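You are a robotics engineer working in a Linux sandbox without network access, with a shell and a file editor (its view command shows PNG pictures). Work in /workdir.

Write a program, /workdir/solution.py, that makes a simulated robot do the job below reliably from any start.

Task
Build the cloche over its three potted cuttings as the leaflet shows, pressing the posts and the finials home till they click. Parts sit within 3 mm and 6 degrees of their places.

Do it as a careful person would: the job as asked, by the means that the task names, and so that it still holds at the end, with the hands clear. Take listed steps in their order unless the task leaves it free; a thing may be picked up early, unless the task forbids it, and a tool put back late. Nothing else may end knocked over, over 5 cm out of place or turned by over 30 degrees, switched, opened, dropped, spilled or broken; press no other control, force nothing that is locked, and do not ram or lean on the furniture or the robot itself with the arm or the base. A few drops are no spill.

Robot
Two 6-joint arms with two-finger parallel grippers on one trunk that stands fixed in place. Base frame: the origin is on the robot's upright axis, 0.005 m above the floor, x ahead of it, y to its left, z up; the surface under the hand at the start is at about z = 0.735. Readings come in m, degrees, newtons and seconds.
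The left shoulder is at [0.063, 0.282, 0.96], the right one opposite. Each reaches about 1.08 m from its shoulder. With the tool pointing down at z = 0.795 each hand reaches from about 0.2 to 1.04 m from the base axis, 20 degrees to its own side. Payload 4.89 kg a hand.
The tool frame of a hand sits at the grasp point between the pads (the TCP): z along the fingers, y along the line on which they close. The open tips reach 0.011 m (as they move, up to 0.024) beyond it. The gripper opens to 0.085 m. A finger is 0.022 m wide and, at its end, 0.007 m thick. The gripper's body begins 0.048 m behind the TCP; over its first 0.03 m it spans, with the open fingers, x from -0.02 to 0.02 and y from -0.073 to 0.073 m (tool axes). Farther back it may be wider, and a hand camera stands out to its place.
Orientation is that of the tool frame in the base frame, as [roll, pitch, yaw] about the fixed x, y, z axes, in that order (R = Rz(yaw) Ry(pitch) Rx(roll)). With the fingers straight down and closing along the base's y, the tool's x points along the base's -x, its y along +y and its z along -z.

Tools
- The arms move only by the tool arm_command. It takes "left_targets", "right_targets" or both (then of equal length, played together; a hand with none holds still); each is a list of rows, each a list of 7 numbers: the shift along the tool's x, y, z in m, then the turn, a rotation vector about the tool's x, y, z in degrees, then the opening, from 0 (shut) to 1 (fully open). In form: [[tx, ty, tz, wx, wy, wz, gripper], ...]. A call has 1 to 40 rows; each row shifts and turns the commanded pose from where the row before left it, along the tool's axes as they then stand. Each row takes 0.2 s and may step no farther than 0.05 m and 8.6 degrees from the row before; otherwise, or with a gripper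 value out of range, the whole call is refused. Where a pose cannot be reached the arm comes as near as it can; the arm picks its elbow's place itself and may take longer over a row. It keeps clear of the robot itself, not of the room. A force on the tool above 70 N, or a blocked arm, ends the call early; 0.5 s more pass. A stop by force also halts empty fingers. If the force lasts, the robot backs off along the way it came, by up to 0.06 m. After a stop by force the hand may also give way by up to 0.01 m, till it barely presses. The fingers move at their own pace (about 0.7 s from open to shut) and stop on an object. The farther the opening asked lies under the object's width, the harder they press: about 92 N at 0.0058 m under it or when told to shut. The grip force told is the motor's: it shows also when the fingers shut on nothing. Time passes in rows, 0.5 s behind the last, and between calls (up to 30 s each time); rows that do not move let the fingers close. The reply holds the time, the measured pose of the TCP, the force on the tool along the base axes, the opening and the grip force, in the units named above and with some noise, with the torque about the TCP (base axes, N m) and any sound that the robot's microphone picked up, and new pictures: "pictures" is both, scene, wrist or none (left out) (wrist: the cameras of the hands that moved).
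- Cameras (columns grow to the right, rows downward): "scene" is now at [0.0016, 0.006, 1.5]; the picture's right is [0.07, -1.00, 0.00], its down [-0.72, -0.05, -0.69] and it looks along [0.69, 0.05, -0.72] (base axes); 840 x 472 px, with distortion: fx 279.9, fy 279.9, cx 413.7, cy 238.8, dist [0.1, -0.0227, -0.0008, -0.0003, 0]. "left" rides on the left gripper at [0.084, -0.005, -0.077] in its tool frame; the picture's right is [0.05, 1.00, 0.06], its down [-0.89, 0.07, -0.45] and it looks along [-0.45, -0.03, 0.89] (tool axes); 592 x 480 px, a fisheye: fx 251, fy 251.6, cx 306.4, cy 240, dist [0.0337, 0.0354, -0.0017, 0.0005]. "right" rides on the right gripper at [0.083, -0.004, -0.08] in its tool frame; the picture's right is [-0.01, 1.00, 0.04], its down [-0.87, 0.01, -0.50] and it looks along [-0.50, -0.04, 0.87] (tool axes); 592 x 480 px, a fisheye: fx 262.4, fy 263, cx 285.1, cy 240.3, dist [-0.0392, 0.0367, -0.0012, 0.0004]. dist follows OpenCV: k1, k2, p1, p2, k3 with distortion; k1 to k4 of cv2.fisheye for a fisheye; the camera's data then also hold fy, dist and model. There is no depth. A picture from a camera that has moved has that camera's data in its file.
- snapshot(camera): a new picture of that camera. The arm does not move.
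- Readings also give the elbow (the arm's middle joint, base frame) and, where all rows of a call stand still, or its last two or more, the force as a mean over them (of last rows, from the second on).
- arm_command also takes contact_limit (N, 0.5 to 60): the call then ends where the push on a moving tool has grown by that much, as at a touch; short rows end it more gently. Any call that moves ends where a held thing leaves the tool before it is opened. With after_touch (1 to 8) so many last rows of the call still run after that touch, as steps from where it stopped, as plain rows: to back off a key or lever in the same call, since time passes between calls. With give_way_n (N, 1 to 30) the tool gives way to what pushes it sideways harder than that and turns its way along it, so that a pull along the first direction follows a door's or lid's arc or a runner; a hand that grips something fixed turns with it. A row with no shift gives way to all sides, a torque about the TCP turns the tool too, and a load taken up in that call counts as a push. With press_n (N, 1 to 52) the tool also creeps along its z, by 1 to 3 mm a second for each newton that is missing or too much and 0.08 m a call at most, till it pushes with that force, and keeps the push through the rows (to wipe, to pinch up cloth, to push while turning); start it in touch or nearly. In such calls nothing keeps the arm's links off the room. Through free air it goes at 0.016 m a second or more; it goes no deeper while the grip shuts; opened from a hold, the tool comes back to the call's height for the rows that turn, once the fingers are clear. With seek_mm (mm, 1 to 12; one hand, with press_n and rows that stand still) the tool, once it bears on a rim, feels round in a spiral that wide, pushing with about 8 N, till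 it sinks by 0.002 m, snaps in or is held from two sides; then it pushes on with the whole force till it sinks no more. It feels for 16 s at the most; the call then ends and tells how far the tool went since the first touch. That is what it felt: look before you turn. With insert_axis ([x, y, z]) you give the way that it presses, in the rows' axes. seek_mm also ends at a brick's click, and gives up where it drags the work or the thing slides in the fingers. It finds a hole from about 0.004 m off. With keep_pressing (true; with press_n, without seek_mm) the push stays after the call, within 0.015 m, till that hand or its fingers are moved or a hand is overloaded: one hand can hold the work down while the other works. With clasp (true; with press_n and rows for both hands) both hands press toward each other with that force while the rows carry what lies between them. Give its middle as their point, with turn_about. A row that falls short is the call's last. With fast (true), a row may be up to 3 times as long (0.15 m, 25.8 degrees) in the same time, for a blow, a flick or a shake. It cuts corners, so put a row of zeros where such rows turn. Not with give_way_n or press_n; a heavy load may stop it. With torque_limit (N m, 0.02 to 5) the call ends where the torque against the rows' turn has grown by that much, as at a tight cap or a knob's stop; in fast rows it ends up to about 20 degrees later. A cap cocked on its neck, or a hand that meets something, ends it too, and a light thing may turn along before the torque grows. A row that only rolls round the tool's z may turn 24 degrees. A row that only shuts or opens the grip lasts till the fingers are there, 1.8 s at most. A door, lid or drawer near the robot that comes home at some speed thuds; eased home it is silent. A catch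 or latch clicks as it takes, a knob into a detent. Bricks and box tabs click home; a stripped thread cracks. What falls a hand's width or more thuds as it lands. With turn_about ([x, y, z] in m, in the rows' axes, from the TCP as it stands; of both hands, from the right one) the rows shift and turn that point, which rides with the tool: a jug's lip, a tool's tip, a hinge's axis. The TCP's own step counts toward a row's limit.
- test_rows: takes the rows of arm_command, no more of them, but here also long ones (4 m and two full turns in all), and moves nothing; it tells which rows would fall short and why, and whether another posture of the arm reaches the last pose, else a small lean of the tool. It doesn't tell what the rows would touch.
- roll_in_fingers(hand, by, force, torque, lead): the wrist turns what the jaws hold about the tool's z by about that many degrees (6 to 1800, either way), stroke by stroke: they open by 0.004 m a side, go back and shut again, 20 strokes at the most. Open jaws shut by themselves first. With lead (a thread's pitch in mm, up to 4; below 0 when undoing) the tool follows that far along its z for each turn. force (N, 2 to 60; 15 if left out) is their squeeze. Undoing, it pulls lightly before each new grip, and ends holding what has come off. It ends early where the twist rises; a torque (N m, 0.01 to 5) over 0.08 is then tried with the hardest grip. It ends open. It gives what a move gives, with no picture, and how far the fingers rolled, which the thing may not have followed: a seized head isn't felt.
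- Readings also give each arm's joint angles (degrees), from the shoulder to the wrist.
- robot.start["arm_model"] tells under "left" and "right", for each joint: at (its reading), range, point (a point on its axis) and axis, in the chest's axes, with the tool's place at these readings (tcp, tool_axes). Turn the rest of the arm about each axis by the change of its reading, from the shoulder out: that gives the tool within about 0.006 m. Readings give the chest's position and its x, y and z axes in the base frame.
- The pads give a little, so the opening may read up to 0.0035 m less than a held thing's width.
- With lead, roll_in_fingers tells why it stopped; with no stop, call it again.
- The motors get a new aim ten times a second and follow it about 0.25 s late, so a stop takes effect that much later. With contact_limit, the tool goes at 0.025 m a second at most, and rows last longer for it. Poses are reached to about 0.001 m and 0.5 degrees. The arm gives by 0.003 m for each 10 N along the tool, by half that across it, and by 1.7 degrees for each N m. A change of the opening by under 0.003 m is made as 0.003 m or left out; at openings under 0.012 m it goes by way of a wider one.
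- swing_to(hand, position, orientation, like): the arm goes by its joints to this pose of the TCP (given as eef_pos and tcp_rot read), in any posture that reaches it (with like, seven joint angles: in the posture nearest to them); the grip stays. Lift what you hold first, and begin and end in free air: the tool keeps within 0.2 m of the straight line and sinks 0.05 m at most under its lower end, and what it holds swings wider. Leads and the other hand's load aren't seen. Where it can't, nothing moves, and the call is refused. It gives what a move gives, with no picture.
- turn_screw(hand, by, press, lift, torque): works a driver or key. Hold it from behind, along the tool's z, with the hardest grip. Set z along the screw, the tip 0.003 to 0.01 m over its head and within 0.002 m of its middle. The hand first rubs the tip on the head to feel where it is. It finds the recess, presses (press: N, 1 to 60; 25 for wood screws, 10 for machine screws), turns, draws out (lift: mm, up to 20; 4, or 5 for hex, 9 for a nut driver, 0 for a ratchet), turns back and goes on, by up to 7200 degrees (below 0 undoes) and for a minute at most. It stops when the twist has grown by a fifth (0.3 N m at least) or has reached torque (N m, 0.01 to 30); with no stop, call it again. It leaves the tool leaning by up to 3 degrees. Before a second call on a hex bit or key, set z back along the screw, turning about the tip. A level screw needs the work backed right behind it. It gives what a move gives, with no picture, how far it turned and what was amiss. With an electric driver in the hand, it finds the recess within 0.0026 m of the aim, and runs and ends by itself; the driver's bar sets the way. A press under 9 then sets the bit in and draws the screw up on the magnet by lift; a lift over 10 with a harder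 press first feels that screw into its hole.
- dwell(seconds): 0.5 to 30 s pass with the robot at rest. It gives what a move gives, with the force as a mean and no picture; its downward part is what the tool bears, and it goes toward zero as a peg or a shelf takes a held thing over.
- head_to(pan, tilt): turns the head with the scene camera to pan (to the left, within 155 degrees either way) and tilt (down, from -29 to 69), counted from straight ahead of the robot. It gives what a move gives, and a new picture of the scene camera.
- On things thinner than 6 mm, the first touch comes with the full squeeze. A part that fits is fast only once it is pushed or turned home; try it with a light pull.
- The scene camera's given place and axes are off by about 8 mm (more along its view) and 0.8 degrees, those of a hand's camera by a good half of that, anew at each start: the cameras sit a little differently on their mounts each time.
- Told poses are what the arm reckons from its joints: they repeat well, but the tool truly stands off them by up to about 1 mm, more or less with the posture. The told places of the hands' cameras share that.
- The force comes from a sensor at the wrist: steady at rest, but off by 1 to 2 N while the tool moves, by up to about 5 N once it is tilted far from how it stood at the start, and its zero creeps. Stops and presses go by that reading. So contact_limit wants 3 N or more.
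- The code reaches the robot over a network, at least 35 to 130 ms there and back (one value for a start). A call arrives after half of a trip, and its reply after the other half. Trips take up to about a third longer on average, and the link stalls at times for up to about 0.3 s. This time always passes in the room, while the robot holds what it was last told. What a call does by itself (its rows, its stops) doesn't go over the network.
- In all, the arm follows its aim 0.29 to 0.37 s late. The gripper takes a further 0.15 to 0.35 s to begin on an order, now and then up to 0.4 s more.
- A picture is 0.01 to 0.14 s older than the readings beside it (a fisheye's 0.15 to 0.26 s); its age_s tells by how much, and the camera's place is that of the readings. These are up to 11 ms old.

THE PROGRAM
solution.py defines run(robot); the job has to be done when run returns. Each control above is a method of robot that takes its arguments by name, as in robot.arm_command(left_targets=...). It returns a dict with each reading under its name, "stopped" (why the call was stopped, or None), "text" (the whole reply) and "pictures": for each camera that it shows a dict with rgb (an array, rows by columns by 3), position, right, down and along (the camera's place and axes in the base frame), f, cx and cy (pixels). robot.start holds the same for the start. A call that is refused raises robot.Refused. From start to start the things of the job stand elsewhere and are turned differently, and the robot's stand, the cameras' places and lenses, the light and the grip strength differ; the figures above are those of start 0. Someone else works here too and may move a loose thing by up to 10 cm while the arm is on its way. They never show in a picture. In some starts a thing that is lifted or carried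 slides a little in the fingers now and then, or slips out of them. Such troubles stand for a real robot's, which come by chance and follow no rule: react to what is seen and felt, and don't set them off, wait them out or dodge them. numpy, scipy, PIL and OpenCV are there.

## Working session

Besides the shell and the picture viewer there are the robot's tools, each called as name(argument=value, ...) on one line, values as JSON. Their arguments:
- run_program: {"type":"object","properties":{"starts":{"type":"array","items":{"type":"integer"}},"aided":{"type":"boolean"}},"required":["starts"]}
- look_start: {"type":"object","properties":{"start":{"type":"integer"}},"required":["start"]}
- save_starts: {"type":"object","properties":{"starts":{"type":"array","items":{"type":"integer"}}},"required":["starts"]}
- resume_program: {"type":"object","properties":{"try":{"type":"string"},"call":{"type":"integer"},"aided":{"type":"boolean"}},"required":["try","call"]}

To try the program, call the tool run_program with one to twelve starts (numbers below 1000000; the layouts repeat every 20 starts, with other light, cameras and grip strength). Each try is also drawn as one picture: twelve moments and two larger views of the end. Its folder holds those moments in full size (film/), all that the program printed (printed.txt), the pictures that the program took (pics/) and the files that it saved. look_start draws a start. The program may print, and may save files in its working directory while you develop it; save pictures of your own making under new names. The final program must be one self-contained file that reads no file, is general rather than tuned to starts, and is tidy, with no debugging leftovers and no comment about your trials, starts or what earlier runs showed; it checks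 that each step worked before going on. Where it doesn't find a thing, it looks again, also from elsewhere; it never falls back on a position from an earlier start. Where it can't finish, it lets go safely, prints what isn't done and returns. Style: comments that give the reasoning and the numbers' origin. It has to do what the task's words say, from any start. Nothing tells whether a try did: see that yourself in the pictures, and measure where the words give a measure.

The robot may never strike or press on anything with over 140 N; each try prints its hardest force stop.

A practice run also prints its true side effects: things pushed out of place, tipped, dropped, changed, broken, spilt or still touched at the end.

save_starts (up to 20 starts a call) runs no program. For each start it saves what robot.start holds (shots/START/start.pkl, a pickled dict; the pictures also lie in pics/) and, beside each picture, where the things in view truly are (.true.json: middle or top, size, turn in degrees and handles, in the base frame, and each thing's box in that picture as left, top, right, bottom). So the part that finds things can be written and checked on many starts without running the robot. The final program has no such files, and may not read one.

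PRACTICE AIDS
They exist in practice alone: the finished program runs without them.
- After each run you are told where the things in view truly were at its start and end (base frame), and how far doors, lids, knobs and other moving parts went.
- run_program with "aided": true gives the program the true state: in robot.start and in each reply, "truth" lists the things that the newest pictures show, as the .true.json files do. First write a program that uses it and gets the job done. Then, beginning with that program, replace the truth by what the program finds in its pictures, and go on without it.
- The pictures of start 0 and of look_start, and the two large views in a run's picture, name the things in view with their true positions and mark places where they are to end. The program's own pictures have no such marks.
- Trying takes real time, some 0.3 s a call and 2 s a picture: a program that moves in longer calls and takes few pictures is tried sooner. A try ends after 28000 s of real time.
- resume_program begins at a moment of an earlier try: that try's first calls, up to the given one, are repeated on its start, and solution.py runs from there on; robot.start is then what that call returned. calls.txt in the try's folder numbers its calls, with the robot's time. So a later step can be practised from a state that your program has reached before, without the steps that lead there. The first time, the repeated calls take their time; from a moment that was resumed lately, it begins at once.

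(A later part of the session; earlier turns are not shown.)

View /tmp/m.png

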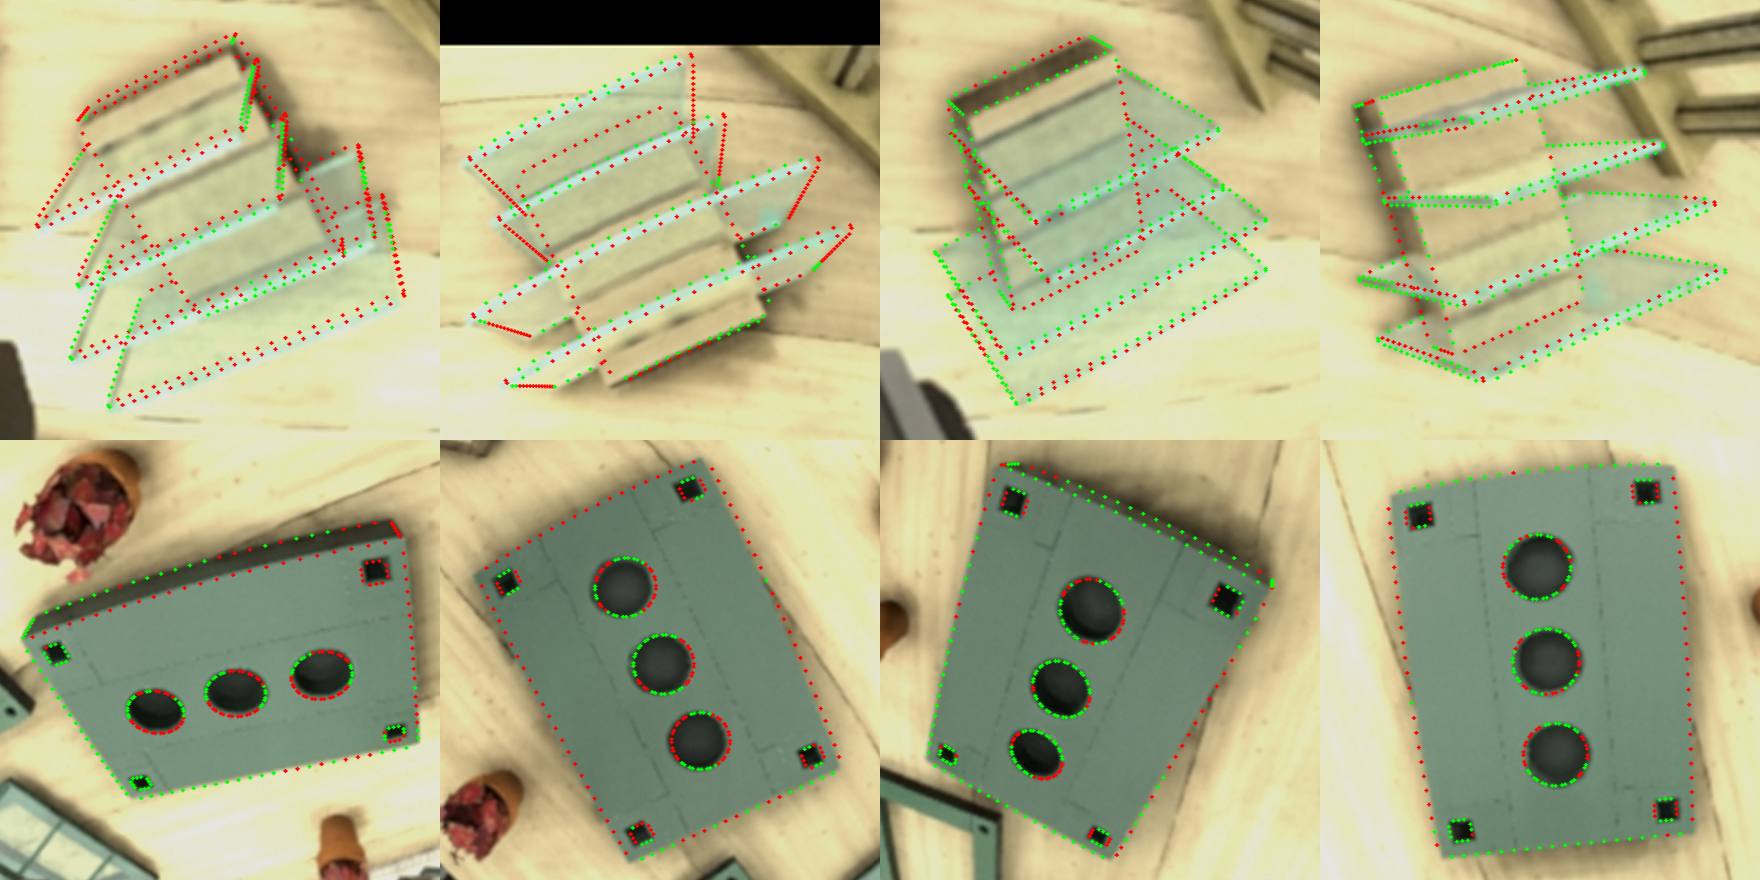

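```bash
cd /workdir && ls && wc -l src/* && cat mk.sh && cat src/a_motion.py
```

```text
__pycache__
dev
final_v1.py
mk.sh
pics
runs
shots
solution.py
src
start0
sum.py
  278 src/a_motion.py
  236 src/b_model.py
  152 src/c_find.py
  269 src/c_vision.py
  182 src/c_world.py
  548 src/d_job.py
 1665 total
#!/bin/bash
cd /workdir
cat src/a_motion.py src/b_model.py src/c_vision.py src/c_find.py src/c_world.py src/d_job.py > /tmp/all.py
if [ "$1" = debug ]; then cat /tmp/all.py dev/debug.py > solution.py; else grep -v '^ *dbg(' /tmp/all.py > solution.py; fi
python -m py_compile solution.py && wc -l solution.py
"""Builds the cloche over its three potted cuttings, in the order of the leaflet.

The hands' cameras map the table. The base, seen from all round, gives the table's height,
the kit's scale and the errors of the cameras' mounts. Then each part is looked at closely,
gripped, lowered into its seat by feel, pressed till it clicks if it is a post or a finial,
and looked at again. After any setback the hands are freed and the table is mapped anew.
"""

import cv2
import numpy as np
from numpy.linalg import inv, norm
from scipy import ndimage
from scipy.optimize import least_squares
from scipy.spatial import ConvexHull
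from scipy.spatial.transform import Rotation

MM = 0.001
UP = np.array([0.0, 0.0, 1.0])


class Setback(Exception):
    """A step did not work out, but may be tried again."""


class GiveUp(Exception):
    """The job cannot be carried on."""


# ---------------------------------------------------------------------------
# Poses: 4 x 4 matrices, in metres and degrees
# ---------------------------------------------------------------------------

def unit(v):
    return v / (norm(v, axis=-1, keepdims=True) + 1e-12)


def make_pose(place=(0, 0, 0), axes=np.eye(3)):
    pose = np.eye(4)
    pose[:3, :3], pose[:3, 3] = axes, place
    return pose


def shift(x=0.0, y=0.0, z=0.0):
    return make_pose((x, y, z))


def turn(x=0.0, y=0.0, z=0.0):
    """The turn with this rotation vector."""
    return make_pose(axes=cv2.Rodrigues(np.radians([x, y, z]))[0])


def swivel(point, yaw):
    """The turn about the upright through this point."""
    return shift(*point) @ turn(z=yaw) @ shift(*-point)


def turn_vector(pose):
    return Rotation.from_matrix(pose[:3, :3]).as_rotvec(degrees=True)


def apply(pose, points):
    return np.asarray(points) @ pose[:3, :3].T + pose[:3, 3]


def bearing(v):
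    return np.degrees(np.arctan2(v[1], v[0]))


def angle_between(a, b):
    return np.degrees(np.arctan2(norm(np.cross(a, b)), np.dot(a, b)))


def distance(a, b):
    return norm(a[:3, 3] - b[:3, 3])


def turn_between(a, b):
    return norm(turn_vector(inv(a) @ b))


FINGERS_DOWN = turn(y=180)


def tool_axes(yaw=0.0, lean=0.0):
    """Fingers down and the camera behind them; a lean points the fingers ahead."""
    return turn(z=yaw) @ turn(y=-lean) @ FINGERS_DOWN


# ---------------------------------------------------------------------------
# The arms
# ---------------------------------------------------------------------------

FULL_OPENING = 0.085
MAX_STRETCH = 0.803     # shoulder to wrist; the links add up to 0.817, the arm stops 10 mm short
MAX_ROLL = 170          # the last joint's range is 175 degrees either way
ROW_STEP, ROW_TURN, MAX_ROWS = 0.045, 8.2, 40      # just inside the limits of arm_command
GIVE_ALONG, GIVE_ACROSS = 0.3 * MM, 0.15 * MM      # how far the arm gives for each newton
TOUCH = 4.0             # N; the force reading is off by up to 2 N while the tool moves


def tip_reach(opening):
    """How far the fingertips stand beyond the TCP: 24 mm shut, 11 mm open, on an arc."""
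    return 0.024 - 0.013 * (opening / FULL_OPENING) ** 2.8


class Hand:
    """One arm with its gripper: its readings, what it can reach, and its moves."""

    def __init__(self, robot, side):
        self.robot, self.side = robot, side
        self.sign = 1 if side == "left" else -1
        model = robot.start["arm_model"][side]
        self.shoulder = np.add(robot.start["chest position"], model["point"][0])
        self.mount = np.zeros(6)        # correction of the camera's told place, see View
        self.sounds = []
        self.read(robot.start)
        self.aim = self.pose            # the commanded pose, from which the rows step on
        self.opening = min(self.width, FULL_OPENING)

    def read(self, reply):
        axes = Rotation.from_euler("xyz", reply[self.side + "_tcp_rot"], degrees=True)
        self.pose = make_pose(reply[self.side + "_eef_pos"], axes.as_matrix())
        self.width = reply[self.side + "_width"]
        self.squeeze = reply[self.side + "_grip_force"]
        self.force = np.array(reply.get(self.side + "_mean force",
                                        reply[self.side + "_wrist_force"]))
        self.torque = np.array(reply[self.side + "_torque"])
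        if reply.get("heard"):
            self.sounds.append(str(reply["heard"]))

    def wrist(self, place, along):
        """The wrist's two joint centres and two axes, for a TCP and a finger direction.

        From arm_model: the last two axes cross 0.242 m behind the TCP and 0.134 m
        beside the arm's plane, and the axis before them lies 0.1 m farther back.
        """
        outer = place - 0.242 * along
        out = outer - self.shoulder
        swing = np.arctan2(out[1], out[0]) + self.sign * np.arcsin(min(1, 0.134 / norm(out[:2])))
        across = np.array([-np.sin(swing), np.cos(swing), 0.0])
        link = unit(np.cross(along, across))
        return outer, outer - 0.1 * link, across, link

    def posture(self, pose):
        """The arm's stretch, the wrist's sideways bend and its roll at this pose."""
        _, inner, across, link = self.wrist(pose[:3, 3], pose[:3, 2])
        roll = bearing([-pose[:3, 0] @ link, pose[:3, 1] @ link])
        return norm(inner - self.shoulder), angle_between(pose[:3, 2], across) - 90, roll

    def drawn_in(self, pose, stretch=MAX_STRETCH):
        """This pose, moved level towards the shoulder till it is within reach."""
        for _ in range(4):
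            excess = self.posture(pose)[0] - stretch
            if excess <= 0:
                break
            pose = shift(*(excess * unit(self.shoulder[:2] - pose[:2, 3]))) @ pose
        return pose

    def spheres(self, pose, opening):
        """Centres and radii of balls that fill the fingers, the body, the camera and the wrist."""
        half, tip = opening / 2, tip_reach(opening)
        balls = [(0, 0, z, 0.04) for z in np.arange(-0.125, -0.25, -0.03)]
        balls += [(0, 0, -0.07, 0.025), (-0.04, 0, -0.1, 0.024),
                  (0.05, 0, -0.115, 0.015), (0.086, -0.003, -0.097, 0.022)]
        for s in (-1, 1):
            for x in (-0.0065, 0.0065):
                balls += [(x, s * (half + 0.004), tip - 0.004, 0.005),
                          (x, s * (half + 0.008), tip - 0.014, 0.007),
                          (x, s * (half + 0.008), tip - 0.028, 0.007),
                          (1.5 * x, s * (half + 0.008), tip - 0.046, 0.01),
                          (1.5 * x, s * (half + 0.025), tip - 0.05, 0.01),
                          (1.5 * x, s * (half * 0.6 + 0.04), tip - 0.072, 0.012),
                          (1.5 * x, s * (half * 0.2 + 0.056), tip - 0.094, 0.012)]
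        balls = np.array(balls)
        outer, inner, across, _ = self.wrist(pose[:3, 3], pose[:3, 2])
        links = [outer, (outer + inner) / 2] + [inner + self.sign * d * across
                                                for d in (0, 0.065, 0.13)]
        return (np.vstack([apply(pose, balls[:, :3]), links]),
                np.r_[balls[:, 3], np.full(len(links), 0.06)])

    def line(self, start, end, step):
        """Poses along a straight line; the wrist rolls the way that keeps it within its range."""
        rolls = self.posture(start)[2], self.posture(end)[2]
        count = max(1, int(np.ceil(distance(start, end) / step)))
        while True:
            poses = [start]
            for t in np.arange(1, count) / count:
                mixed = (1 - t) * start + t * end
                place, along = mixed[:3, 3], unit(mixed[:3, 2])
                link = self.wrist(place, along)[3]
                axes = np.column_stack([-link, np.cross(link, along), along])
                poses.append(make_pose(place, axes) @ turn(z=(1 - t) * rolls[0] + t * rolls[1]))
            poses.append(end)
            worst = max(turn_between(a, b) for a, b in zip(poses, poses[1:]))
            if worst <= ROW_TURN:
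                return poses[1:]
            count = max(count + 1, int(count * worst / ROW_TURN))

    def play(self, poses, **options):
        """Runs through these poses, a row each; returns why it was stopped, or None."""
        for first in range(0, len(poses), MAX_ROWS):
            path = [self.aim] + poses[first:first + MAX_ROWS]
            steps = [inv(a) @ b for a, b in zip(path, path[1:])]
            rows = [np.r_[s[:3, 3], turn_vector(s), self.opening / FULL_OPENING].tolist()
                    for s in steps]
            reply = self.robot.arm_command(**{self.side + "_targets": rows}, **options)
            self.read(reply)
            if reply["stopped"]:
                self.aim = self.stopping_place(path)
                return reply["stopped"]
            self.aim = path[-1]
        return None

    def stopping_place(self, path):
        """After a stop the commanded pose lies on the path, as far along as the tool got."""
        places = [a @ turn(*(t * turn_vector(inv(a) @ b))) + shift(*(t * (b - a)[:3, 3])) - shift()
                  for a, b in zip(path, path[1:])
                  for t in [np.clip((self.pose - a)[:3, 3] @ (b - a)[:3, 3]
                                    / (distance(a, b) ** 2 + 1e-12), 0, 1)]]
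        nearest = min(places, key=lambda place: distance(place, self.pose))
        return nearest if self.is_at(nearest) else self.pose

    def is_at(self, pose):
        """Whether the tool is at this pose, but for the play of the joints."""
        return distance(pose, self.pose) < 2 * MM and turn_between(pose, self.pose) < 1

    def move(self, *corners, step=ROW_STEP, rest=0, **options):
        """Straight moves through these poses, with a still row at each corner to keep it sharp."""
        poses = [self.aim]
        for corner in corners:
            poses += self.line(poses[-1], corner, step) + [corner]
        return self.play(poses[1:-1] + [poses[-1]] * rest, **options)

    def settle(self, pose, points, within):
        """Brings these points of the tool's frame to within so much of their level places.

        Each joint sticks a little short of its aim or beyond it, by chance, and ignores
        small corrections. So the tool backs off and comes anew till it happens to be close.
        """
        self.move(pose)
        for attempt in range(12):
            miss = norm((apply(self.pose, points) - apply(pose, points))[:, :2], axis=1).max()
            if miss < within * (1 + attempt / 12):
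                break
            # A miss that keeps coming back is no chance, so a share of each one is corrected.
            error = inv(self.aim) @ self.pose
            self.aim = self.aim @ shift(*(0.3 * error[:3, 3])) @ turn(*(0.3 * turn_vector(error)))
            side = (-1) ** attempt
            away = shift(0, side * 2.5 * MM, 4 * MM) @ pose @ turn(0.6 * side, 0.6, side)
            self.play([away, away, pose])

    def sink(self, depth, step, limit=TOUCH):
        """Goes down by this much or till the tool touches something; tells whether it did."""
        return self.move(shift(z=-depth) @ self.aim, step=step, contact_limit=limit) is not None

    def tare(self):
        """Takes the sensor's zero, in free air and with whatever the hand holds."""
        self.play([self.aim] * 3)
        self.zero = self.force, self.torque

    def push(self):
        return self.force - self.zero[0]

    def twist(self, point):
        """The torque on the tool about the upright through this point."""
        return (self.torque - self.zero[1] + np.cross(self.pose[:3, 3] - point, self.push()))[2]

    def relax(self):
        """Takes the load off the arm by aiming where the tool is."""
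        self.move(make_pose(self.pose[:3, 3], self.aim[:3, :3]), step=8 * MM)

    def grips(self, width):
        """Whether the fingers press on something this wide; the pads give by up to 1 mm."""
        return self.squeeze > 3 and abs(self.width - width) < 2.5 * MM

    def set_opening(self, opening):
        self.opening = float(np.clip(opening, 0, FULL_OPENING))
        self.play([self.aim])
```

```bash
cd /workdir && cat src/b_model.py
```

```text
# ---------------------------------------------------------------------------
# The kit. Sizes are in mm, measured on the parts; all of them share one scale.
# A part's origin is the middle of its foot, its x runs along it and its z up.
# ---------------------------------------------------------------------------

CORNERS = [(1, 1), (-1, 1), (-1, -1), (1, -1)]
BASE_LENGTH, BASE_WIDTH, BASE_TOP = 202.0, 144.9, 24.7
SOCKET_X, SOCKET_Y = 85.9, 57.3
SOCKETS = [(a * SOCKET_X, b * SOCKET_Y) for a, b in CORNERS]
WELL_PITCH, WELL_FLOOR = 49.4, 7.5
POST_WIDTH, TENON, POST_SHOULDER, POST_LENGTH = 19.0, 15.2, 119.7, 131.5
PANE_LENGTHS, PANE_THICKNESS, PANE_HEIGHT = {"short pane": 104.8, "long pane": 162.1}, 4.1, 103.1
FRAME_FOOT = BASE_TOP - TENON + POST_SHOULDER
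FRAME_BAR, FRAME_HEIGHT, ROOF_LIP = 20.8, 13.4, 6.2
ROOF_FOOT = FRAME_FOOT + FRAME_HEIGHT - ROOF_LIP
RIDGE_TOP, RIDGE_PIN_X, RIDGE_PIN = 58.1, 76.3, 9.5
FINIAL_RADIUS, FINIAL_LENGTH = 7.65, 29.7
POST_PITCH, POST_FLOOR = 47.7, 6.9      # in their stand
PANE_PITCH, PANE_FLOOR = 34.1, 7.8
COVERS = ("roof", "frame")              # the parts that hide all under them, from the top


def block(length, width, low, high, x=0.0, y=0.0):
    return [(x + a * length / 2, y + b * width / 2, z) for a, b in CORNERS for z in (low, high)]


def ring(radius, z, x=0.0, y=0.0, sides=20):
    return [(x + radius * np.cos(a), y + radius * np.sin(a), z)
            for a in np.arange(sides) * 2 * np.pi / sides]


class Solid:
    """A convex piece of a part."""

    def __init__(self, stuff, corners):
        self.stuff, self.corners = stuff, corners
        self.hull = ConvexHull(corners)
        self.planes = np.unique(self.hull.equations.round(7), axis=0)
        self.middle = (corners.max(0) + corners.min(0)) / 2
        self.half = (corners.max(0) - corners.min(0)) / 2

    def distance(self, points):
        """A close lower bound of the distance to these points; below 0 inside."""
        to_faces = (points @ self.planes[:, :3].T + self.planes[:, 3]).max(-1)
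        to_box = norm(np.maximum(abs(points - self.middle) - self.half, 0), axis=-1)
        return np.where(to_box > 0, np.maximum(to_faces, to_box), to_faces)

    def hides(self, eye, points):
        """Which of these points lie behind the solid."""
        near = self.planes[:, :3] @ eye + self.planes[:, 3]
        far = points @ self.planes[:, :3].T + self.planes[:, 3]
        crossing = near / (near - far + 1e-15)
        entry = np.where(near > far, crossing, 0).max(1, initial=0)
        return entry < np.where(near > far, 1, crossing).min(1, initial=1)

    def edges(self):
        """The ends of each edge, and the normals of the two faces that meet in it."""
        normals = self.hull.equations[:, :3]
        for face, neighbours in enumerate(self.hull.neighbors):
            for across, other in enumerate(neighbours):
                if other > face and normals[face] @ normals[other] < 0.9999:
                    ends = self.corners[np.delete(self.hull.simplices[face], across)]
                    yield ends[0], ends[1], normals[face], normals[other]


def edge_samples(solids, markings):
    """Points along a part's edges, each with the edge's direction and its faces' normals."""
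    edges = [edge for solid in solids if solid.stuff not in ("leaf", "glass")
             for edge in solid.edges() if norm(edge[1] - edge[0]) > 0.5 * MM]
    edges += [(a, b, *[UP if a[2] else -UP] * 2)
              for line in markings for a, b in zip(line, np.roll(line, -1, 0))]
    samples = []
    for a, b, left, right in edges:
        # Short edges tell as much about a pose as long ones, so they are sampled more densely.
        count = max(1, round(0.6 * (norm(b - a) / MM) ** 0.7))
        samples += [(a + (b - a) * (i + 1) / (count + 1), unit(b - a), left, right)
                    for i in range(count)]
    samples = np.array(samples)
    points, _, left, right = samples.transpose(1, 0, 2)
    covered = [solid.distance(points + (one - other / 2) * 0.2 * MM) < 0
               for solid in solids for one, other in ((left, right), (right, left))]
    return samples[~np.any(covered, 0)]


def kit_solids():
    """Each part as convex pieces. Leaves and the roof's glass hide things but have no edges."""
    ribs = [block(6.7, 6.7, TENON, POST_SHOULDER, a * 6.05, b * 6.05) for a, b in CORNERS]
    post = ribs + [block(7.6, 7.6, TENON, POST_SHOULDER), block(10.9, 10.9, 0, TENON),
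                   ring(2.9, POST_SHOULDER, sides=10) + ring(2.9, 128.2, sides=10)
                   + ring(1.3, POST_LENGTH, sides=10)]
    frame = [bar for s in (-1, 1) for bar in (
        block(2 * SOCKET_X + FRAME_BAR, FRAME_BAR, 0, FRAME_HEIGHT, y=s * SOCKET_Y),
        block(FRAME_BAR, 2 * SOCKET_Y + FRAME_BAR, 0, FRAME_HEIGHT, x=s * SOCKET_X))]
    rafters = [block(3.4, 0.1, 9.7, 12.7, x, s * 59) + block(3.4, 0.1, 48.5, 51.5, x, s * 8)
               for x in (-86.2, -29.8, 29.8, 86.2) for s in (-1, 1)]
    roof = rafters + [block(179, 121.7, ROOF_LIP, 12.8), block(179, 17.1, 49.3, RIDGE_TOP),
                      block(64, 11, RIDGE_TOP, 76.5)]
    pins = [ring(2.5, RIDGE_TOP, x, sides=10) + ring(2.5, RIDGE_TOP + RIDGE_PIN, x, sides=10)
            for x in (-RIDGE_PIN_X, RIDGE_PIN_X)]
    return {
        "base": {"paint": [block(BASE_LENGTH, BASE_WIDTH, 0, BASE_TOP)]},
        "pot": {"clay": [ring(13.7, 0) + ring(18.9, 33) + ring(20.2, 46.8)],
                "leaf": [(ring(17, 46.8) + ring(19, 70) + ring(12, 85))[::2]]},
        "post": {"steel": post},
        **{name: {"acrylic": [block(length, PANE_THICKNESS, 0, PANE_HEIGHT)]}
           for name, length in PANE_LENGTHS.items()},
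        "frame": {"paint": frame},
        "roof": {"paint": roof, "steel": pins,
                 "glass": [block(168, 116, 7, 8) + block(168, 15, 46, 47)]},
        "finial": {"brass": [ring(7.3, 0) + ring(7.3, 18.5) + ring(0.8, FINIAL_LENGTH)]},
        "post stand": {"wood": [block(200, 46, 0, 21.5)]},
        "pane stand": {"wood": [block(95, 137.5, 0, 28.2)]},
    }


def kit_markings():
    """The rims of the holes in the parts' tops and feet."""
    return {"base": [block(12.5, 12.5, BASE_TOP, BASE_TOP, x, y)[::2] for x, y in SOCKETS]
            + [ring(17.1, BASE_TOP, i * WELL_PITCH) for i in (-1, 0, 1)],
            "frame": [ring(3.9, FRAME_HEIGHT, x, y, sides=10) for x, y in SOCKETS],
            "finial": [ring(3.6, 0, sides=14)]}


LYING = shift(-12 * MM, 0, FINIAL_RADIUS * MM) @ turn(y=90)     # a finial, its tip towards x
NOWHERE = shift(z=-10)      # where a part is put that has not been found


def lying_grip(yaw, lean):
    """A grip on a lying finial, with the hand leaning over its tip (below 0: over its foot).

    The lower corner of the 22 mm wide pads is 2 mm off the table. Leaning over the tip, the
    other corner is 2 mm short of the foot, so that it clears the table once the finial stands.
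    """
    along, rise = 11 * np.cos(np.radians(lean)), 11 * abs(np.sin(np.radians(lean)))
    return (shift(x=(FINIAL_RADIUS - 2 - rise) * MM, z=(2 + along if lean >= 0 else 8 + along) * MM)
            @ turn(y=-90) @ tool_axes(0, -lean) @ shift(z=-tip_reach(0)) @ turn(z=yaw))


def grips_at(height, beyond, leans, y=0.0):
    """Grips from above on a point that lies this far beyond the TCP, with these leans."""
    return [shift(0, y * MM, height * MM) @ tool_axes(0, lean) @ shift(z=-beyond * MM)
            for lean in leans]


class Kind:
    """What the parts of one name have in common.

    turns: in how many ways round it looks the same. width: where it is gripped.
    room: by how much more the fingers open. squeeze: by how much less they shut.
    grips: poses of the tool on it. seats: its poses on the base.
    lift: how far it rises before it is free. depth: how far it sinks into its seat.
    feet: the points that have to find their way in. play: by how much they may miss.
    """

    def __init__(self, name, scale, turns=2, width=0, room=18, squeeze=None, grips=(),
                 seats=(), lift=10, depth=0, feet=((0, 0, 0),), play=0.4, clicks=False):
        def scaled(pose):
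            return make_pose(pose[:3, 3] * scale, pose[:3, :3])

        size = scale * MM
        self.name, self.clicks = name, clicks
        self.solids = [Solid(stuff, np.array(corners) * size)
                       for stuff, pieces in kit_solids()[name].items() for corners in pieces]
        self.edges = edge_samples(self.solids, [np.array(line) * size
                                                for line in kit_markings().get(name, [])])
        self.corners = np.vstack([solid.corners for solid in self.solids])
        self.turns = [turn(z=360 * i / turns) for i in range(turns)]
        self.width, self.opening = width * size, width * size + room * MM
        self.shut = 0.0 if squeeze is None else self.width - squeeze * MM
        self.grips = [way @ scaled(grip) for way in self.turns for grip in grips]
        self.seats = [shift(x * size, y * size, z * size) @ turn(z=yaw) for x, y, z, yaw in seats]
        self.lift, self.depth, self.play = lift * size, depth * size, play * MM
        self.feet = np.array(feet) * size


def make_kit(scale):
    pane = dict(width=4.15, grips=grips_at(PANE_HEIGHT - 12, 10, (0, 8, 16)), lift=26,
                depth=FRAME_FOOT - BASE_TOP, play=0.35)
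    handling = {
        # 4 mm of squeeze are some 30 N, on the pot's rim alone; with under 2 mm the jaws hunt.
        "pot": dict(turns=24, width=40.2, room=16.5, squeeze=4, depth=BASE_TOP - WELL_FLOOR,
                    grips=grips_at(39, 11, (0, 10, 20, 30, 40)), play=1.0,
                    seats=[(i * WELL_PITCH, 0, WELL_FLOOR, 0) for i in (-1, 0, 1)]),
        "post": dict(turns=4, width=19, room=14, grips=grips_at(100, 11, (0, 10, 20)), lift=20,
                     seats=[(x, y, BASE_TOP - TENON, 0) for x, y in SOCKETS], depth=TENON,
                     play=0.5, clicks=True),
        "short pane": dict(pane, seats=[(s * SOCKET_X, 0, BASE_TOP, 90) for s in (-1, 1)],
                           feet=[(s * 52, 0, 0) for s in (-1, 1)]),
        "long pane": dict(pane, seats=[(0, s * SOCKET_Y, BASE_TOP, 0) for s in (-1, 1)],
                          feet=[(s * 81, 0, 0) for s in (-1, 1)]),
        "frame": dict(width=20.9, grips=grips_at(2, 24, (0,), y=SOCKET_Y), play=0.7,
                      seats=[(0, 0, FRAME_FOOT, 0)], depth=POST_LENGTH - POST_SHOULDER,
                      feet=[(x, y, 0) for x, y in SOCKETS]),
        "roof": dict(width=11.4, grips=grips_at(69, 17, (0, 10, 20)), depth=ROOF_LIP,
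                     seats=[(0, 0, ROOF_FOOT, 0)], feet=[(s * 74, 0, 0) for s in (-1, 1)]),
        "finial": dict(turns=24, width=2 * FINIAL_RADIUS, room=14, grips=grips_at(4, 24, (0,)),
                       seats=[(s * RIDGE_PIN_X, 0, ROOF_FOOT + RIDGE_TOP, 0) for s in (-1, 1)],
                       depth=RIDGE_PIN, clicks=True),
    }
    return {name: Kind(name, scale, **handling.get(name, {})) for name in kit_solids()}


class Part:
    """One thing. Its pose is kept relative to what carries it: a hand, a stand or the base."""

    def __init__(self, kind, local, carrier=None):
        self.kind, self.name = kind, kind.name
        self.local, self.carrier = local, carrier
        self.haunts = []    # (pose, carrier): where it may be if it is lost from the hand

    @property
    def pose(self):
        return self.local if self.carrier is None else self.carrier.pose @ self.local

    def put(self, pose, carrier=None):
        self.carrier = carrier
        self.local = pose if carrier is None else inv(carrier.pose) @ pose

    def is_found(self):
        return self.pose[2, 3] > 0

    def is_upright(self):
        return self.pose[2, 2] > 0.7

    def middle(self):
        return apply(self.pose, UP * self.kind.corners[:, 2].max() / 2)

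    def corners(self):
        return apply(self.pose, self.kind.corners)

    def clearance(self, centres, radii):
        """The least gap between this part and some balls."""
        points = apply(inv(self.pose), centres)
        return min((solid.distance(points) - radii).min() for solid in self.kind.solids)
```

```bash
cd /workdir && cat src/c_vision.py
```

```text
# ---------------------------------------------------------------------------
# Seeing: the parts' edges are fitted to those in the hands' pictures
# ---------------------------------------------------------------------------

PROFILE_STEP = 0.5      # pixels between the samples across an edge
FAINT_EDGE = 0.06       # a step in colour of this share of the brightness counts half


def nudge(amounts):
    """The small move by these three shifts in mm and three turns in degrees."""
    return shift(*np.multiply(amounts[:3], MM)) @ turn(*amounts[3:])


def gripper_solids(opening):
    """What the camera sees of its own gripper, in the tool's frame and a little too large."""
    half, tip = opening / 2 / MM, tip_reach(opening) / MM
    shapes = [block(78, 100, -130, -56)]
    for s in (-1, 1):
        shapes += [block(24, 9, tip - 40, tip + 1, y=s * (half + 4.7)),
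                   block(17, 11, tip - 50, tip - 4, y=s * (half + 13)),
                   block(42, 32, tip - 52, tip - 36, y=s * (half + 17))
                   + block(42, 70, -75, -50, y=s * 42)]
    return [Solid("gripper", np.array(shape) * MM) for shape in shapes]


class View:
    """A picture from a hand's fisheye camera."""

    def __init__(self, picture, hand):
        self.hand, self.tool, self.gripper = hand, hand.pose, gripper_solids(hand.width)
        axes = np.column_stack([picture["right"], picture["down"], picture["along"]])
        self.told = make_pose(picture["position"], Rotation.from_matrix(axes).as_matrix())
        self.focal = np.array([picture["f"], picture["fy"]])
        self.centre = np.array([picture["cx"], picture["cy"]])
        self.distortion = np.r_[1, picture["dist"]][::-1]
        self.rgb = np.asarray(picture["rgb"], np.float32)

    @property
    def pose(self):
        return self.told @ nudge(self.hand.mount)

    def project(self, points):
        seen = apply(inv(self.pose), points)
        aside = norm(seen[..., :2], axis=-1, keepdims=True) + 1e-12
        angle = np.arctan2(aside, seen[..., 2:])
        spread = angle * np.polyval(self.distortion, angle ** 2)
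        return self.centre + self.focal * seen[..., :2] / aside * spread

    def shows(self, points, parts=()):
        """Which of these points are in the lens's circle, behind neither the gripper nor a part."""
        pixels = self.project(points)
        size = np.array(self.rgb.shape[1::-1])
        shown = np.all((pixels > 3) & (pixels < size - 4), 1)
        shown &= norm(pixels - size / 2, axis=1) < 0.47 * size[0]
        for pose, solids in [(self.tool, self.gripper)] + [(p.pose, p.kind.solids) for p in parts]:
            eye, local = apply(inv(pose), self.pose[:3, 3]), apply(inv(pose), points)
            for solid in solids:
                if solid.stuff != "acrylic":
                    shown[shown] = ~solid.hides(eye, local[shown])
        return shown


def ramp(value, low, high):
    return np.clip((value - low) / (high - low), 0, 1)


def sample(image, pixels):
    return cv2.remap(image, pixels.astype(np.float32), None, cv2.INTER_LINEAR,
                     borderMode=cv2.BORDER_REPLICATE)


class Outline:
    """The edges that a part should show in a view, and what the picture has across each."""

    def __init__(self, view, part, parts, reach):
        self.view = view
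        points, along, left, right = part.kind.edges.transpose(1, 0, 2)
        gaze = unit(points - apply(inv(part.pose), view.pose[:3, 3]))
        facing = (left * gaze).sum(1) < 0, (right * gaze).sum(1) < 0
        bend = (left * right).sum(1)
        # The facets of a round side meet at a flat angle; they show only against the background.
        rounded = (bend > 0.7) & (bend < 0.9999)
        keep = np.where(rounded, facing[0] ^ facing[1], facing[0] | facing[1])
        keep &= abs((along * gaze).sum(1)) < 0.985
        just_outside = points + (left + right) * 0.15 * MM
        keep[keep] = view.shows(apply(part.pose, just_outside[keep]), parts)
        self.points = apply(part.pose, points[keep])
        self.pixels = view.project(self.points)
        tangents = unit(view.project(apply(part.pose, (points + along * MM)[keep])) - self.pixels)
        self.normals = tangents[:, ::-1] * [1, -1]
        self.offsets = np.arange(-reach, reach + PROFILE_STEP / 2, PROFILE_STEP)
        self.steps = np.zeros((len(self.points), len(self.offsets)))
        if keep.any():
            across = self.pixels[:, None] + self.offsets[:, None] * self.normals[:, None]
            colours = np.mean([sample(view.rgb, across + t * tangents[:, None])
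                               for t in (-1.5, -0.5, 0.5, 1.5)], 0)
            slope = ndimage.gaussian_filter1d(colours, 1.1, 1, order=1, mode="nearest")
            # A change of hue tells a part from its shadow, so it counts double.
            slope = (2 * slope - slope.mean(2, keepdims=True)) / PROFILE_STEP
            self.steps = norm(slope, axis=2) / (colours.mean((1, 2))[:, None] + 20)

    def peaks(self):
        """The strength (0 to 1) of the picture's edges along each profile, and their places."""
        before, here, after = (np.roll(self.steps, k, 1) for k in (1, 0, -1))
        is_peak = (here > before) & (here >= after)
        is_peak[:, [0, 1, -2, -1]] = False
        between = (after - before) / np.where(is_peak, 4 * here - 2 * before - 2 * after, np.inf)
        return (is_peak * here ** 2 / (here ** 2 + FAINT_EDGE ** 2),
                self.offsets + between * PROFILE_STEP)

    def match(self, expected, within):
        """The picture's edge nearest to each expected place, and how far it can be trusted."""
        strengths, places = self.peaks()
        trust = strengths * np.exp(-0.5 * ((places.T - expected).T / within) ** 2)
        best = np.arange(len(trust)), trust.argmax(1)
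        return places[best], trust[best]

    def moved(self, move):
        """By how many pixels each edge moves across itself when the part is moved so."""
        return ((self.view.project(apply(move, self.points)) - self.pixels) * self.normals).sum(1)


def shares(slopes):
    """Weights that give a few edges across a part as much say as the many along it."""
    ways = unit(slopes)
    spread = ways.T @ ways / max(len(ways), 1) + 0.04 * np.eye(ways.shape[1])
    leverage = ((ways @ inv(spread)) * ways).sum(1)
    return leverage / (leverage.sum() + 1e-9)


def search(strengths, slopes):
    """The move within -1..1 on each axis that lays the most edges on strong ones.

    slopes tells how many pixels each edge moves for each axis. Random moves are tried
    on blurred profiles, then ever closer round the best ones on ever sharper profiles.
    """
    random = np.random.default_rng(0)
    rows, weights = np.arange(len(slopes)), shares(slopes)
    best, spread = np.zeros((1, slopes.shape[1])), 1.0
    sweep = np.sqrt((slopes ** 2).sum(1) @ weights)
    for keep in (60, 30, 10, 1):
        blur = max(0.6, sweep * spread / 14) / PROFILE_STEP
        bell = -0.5 * (np.arange(-int(3 * blur), int(3 * blur) + 1) / blur) ** 2
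        field = np.exp(ndimage.grey_dilation(np.log(strengths + 1e-6), structure=bell[None]))
        tries = best[random.integers(len(best), size=2500)]
        tries = np.vstack([best, tries + random.uniform(-spread, spread, tries.shape)]).clip(-1, 1)
        columns = np.rint(tries @ slopes.T / PROFILE_STEP + field.shape[1] // 2).astype(int)
        scores = field[rows, columns.clip(0, field.shape[1] - 1)] @ weights
        scores -= 0.02 * (tries ** 2).sum(1)    # of equally good moves, the smallest wins
        best, spread = tries[np.argsort(-scores)[:keep]], spread / 3
    return best[0]


def landmarks(part, parts):
    """What a part is known by: itself and its load, or the frame or roof that covers them."""
    load = [other for other in parts if other.carrier is part]
    covers = [other for name in COVERS for other in load if other.name == name]
    return covers[:1] or [part] + load


def outlines_of(part, views, parts, reach):
    return [Outline(view, piece, parts, reach)
            for view in views for piece in landmarks(part, parts)]


def overlap(finial, views, parts):
    """How well a finial's silhouette meets the yellow in the pictures, from 0 to 1."""
    middle, both, either = finial.middle(), 0.0, 1.0
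    for view in views:
        eye = view.pose[:3, 3]
        across = np.linalg.svd([middle - eye])[2][1:]
        points = middle + np.mgrid[-26:27, -26:27].reshape(2, -1).T @ across * MM
        points = points[view.shows(points, [part for part in parts if part is not finial])]
        if len(points):
            logs = np.log(sample(view.rgb, view.project(points)[None])[0] + 4)
            yellow = logs[:, 1] - logs[:, 2] - np.median(logs[:, 1] - logs[:, 2])
            full = np.clip(np.percentile(yellow, 93), 0.15, 0.4)    # it fills a tenth of the window
            yellow = ramp(yellow, 0.4 * full, full)
            behind = apply(inv(finial.pose), np.vstack([eye, 2 * points - eye]))
            covered = finial.kind.solids[0].hides(behind[0], behind[1:])
            both += np.minimum(yellow, covered).sum()
            either += np.maximum(yellow, covered).sum()
    return both / either


def agreement(part, views, parts):
    """How well a part suits the pictures where it is thought to be, from 0 to 1."""
    outlines = outlines_of(part, views, parts, 4)
    trust = np.concatenate([o.match(0, 0.7)[1] for o in outlines])
    slopes = np.vstack([np.column_stack([o.moved(shift(*step)) for step in MM * np.eye(3)])
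                        for o in outlines])
    by_edges = trust @ shares(slopes) * len(trust) / (len(trust) + 3)
    # The highlights on brass are sharper than its outline, so edges alone may get it reversed.
    return (by_edges + 2 * overlap(part, views, parts)) / 3 if part.name == "finial" else by_edges


def fit(part, views, parts, spans, pivot=None):
    """Moves a part so that its edges meet the pictures'; returns their agreement.

    spans: how far it may be off, as for nudge, in the frame of the pivot (by default the
    level frame at the part's middle). parts: all that may hide it, itself included.
    """
    pivot = shift(*part.middle()) if pivot is None else pivot
    axes = np.diag(spans)[np.flatnonzero(spans)]
    amounts = np.zeros(len(axes))

    def move(step):
        return pivot @ nudge((amounts + step) @ axes) @ inv(pivot @ nudge(amounts @ axes))

    for reach, share in ((50, 1.0), (14, 0.25), (4, 0), (4, 0)):
        outlines = outlines_of(part, views, parts, reach)
        slopes = np.vstack([np.column_stack([o.moved(move(step)) / 0.01
                                             for step in 0.01 * np.eye(len(axes))])
                            for o in outlines])
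        if len(slopes) < 8:
            return 0.0
        step = np.zeros(len(axes))
        if share:
            every = len(slopes) // 700 + 1
            strengths = np.vstack([o.peaks()[0] for o in outlines])
            step = share * search(strengths[::every], share * slopes[::every])
        else:
            for within in (1.0, 0.7, 0.7):
                places, trust = np.hstack([o.match(o.moved(move(step)), within) for o in outlines])
                # Neighbouring samples err alike, so together they count as a dozen
                # measurements of 0.3 pixels each, against the spans as two sigmas.
                weighted = slopes.T * trust * 12 / 0.3 ** 2 / len(trust)
                step = np.linalg.solve(weighted @ slopes + 4 * np.eye(len(axes)),
                                       weighted @ places - 4 * amounts)
        part.put(move(step) @ part.pose, part.carrier)
        amounts = amounts + step
    return agreement(part, views, parts)


def calibrate(base, views, hands):
    """Finds the cameras' mounts and the base's pose together; returns the base's true scale.

    The views look at the base from all round, so that an error of a mount moves it
    another way in each of them, while an error of its own pose moves it the same way.
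    """
    start, matches = base.pose, []
    for view in views:
        fit(base, [view], [base], (14, 14, 16, 0, 0, 4))
        outline = Outline(view, base, [base], 4)
        matches.append((outline, inv(base.pose), *outline.match(0, 1.5)))
        base.put(start)

    def set_up(x):
        for hand, mount in zip(hands, x[5:].reshape(-1, 6)):
            hand.mount = mount
        base.put(start @ nudge([*x[:3], 0, 0, x[3]]))
        return base.pose @ np.diag([*[1 + x[4] / 100] * 3, 1])

    def misses(x):
        scaled = set_up(x)
        # The mounts are off by some 4 mm and half a degree.
        return np.concatenate([(outline.moved(scaled @ back) - places) * np.sqrt(trust)
                               for outline, back, places, trust in matches]
                              + [x[5:] / np.tile([4, 4, 4, 0.5, 0.5, 0.5], len(hands))])

    x = np.zeros(5 + 6 * len(hands))
    for within in (1.5, 0.8, 0.6, 0.6):
        x = least_squares(misses, x, loss="soft_l1", f_scale=0.4).x
        scaled, back = set_up(x), inv(base.pose)
        matches = [(outline, back, *outline.match(outline.moved(scaled @ back), within))
                   for outline in outlines_of(base, views, [base], 10)]
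    return 1 + x[4] / 100
```

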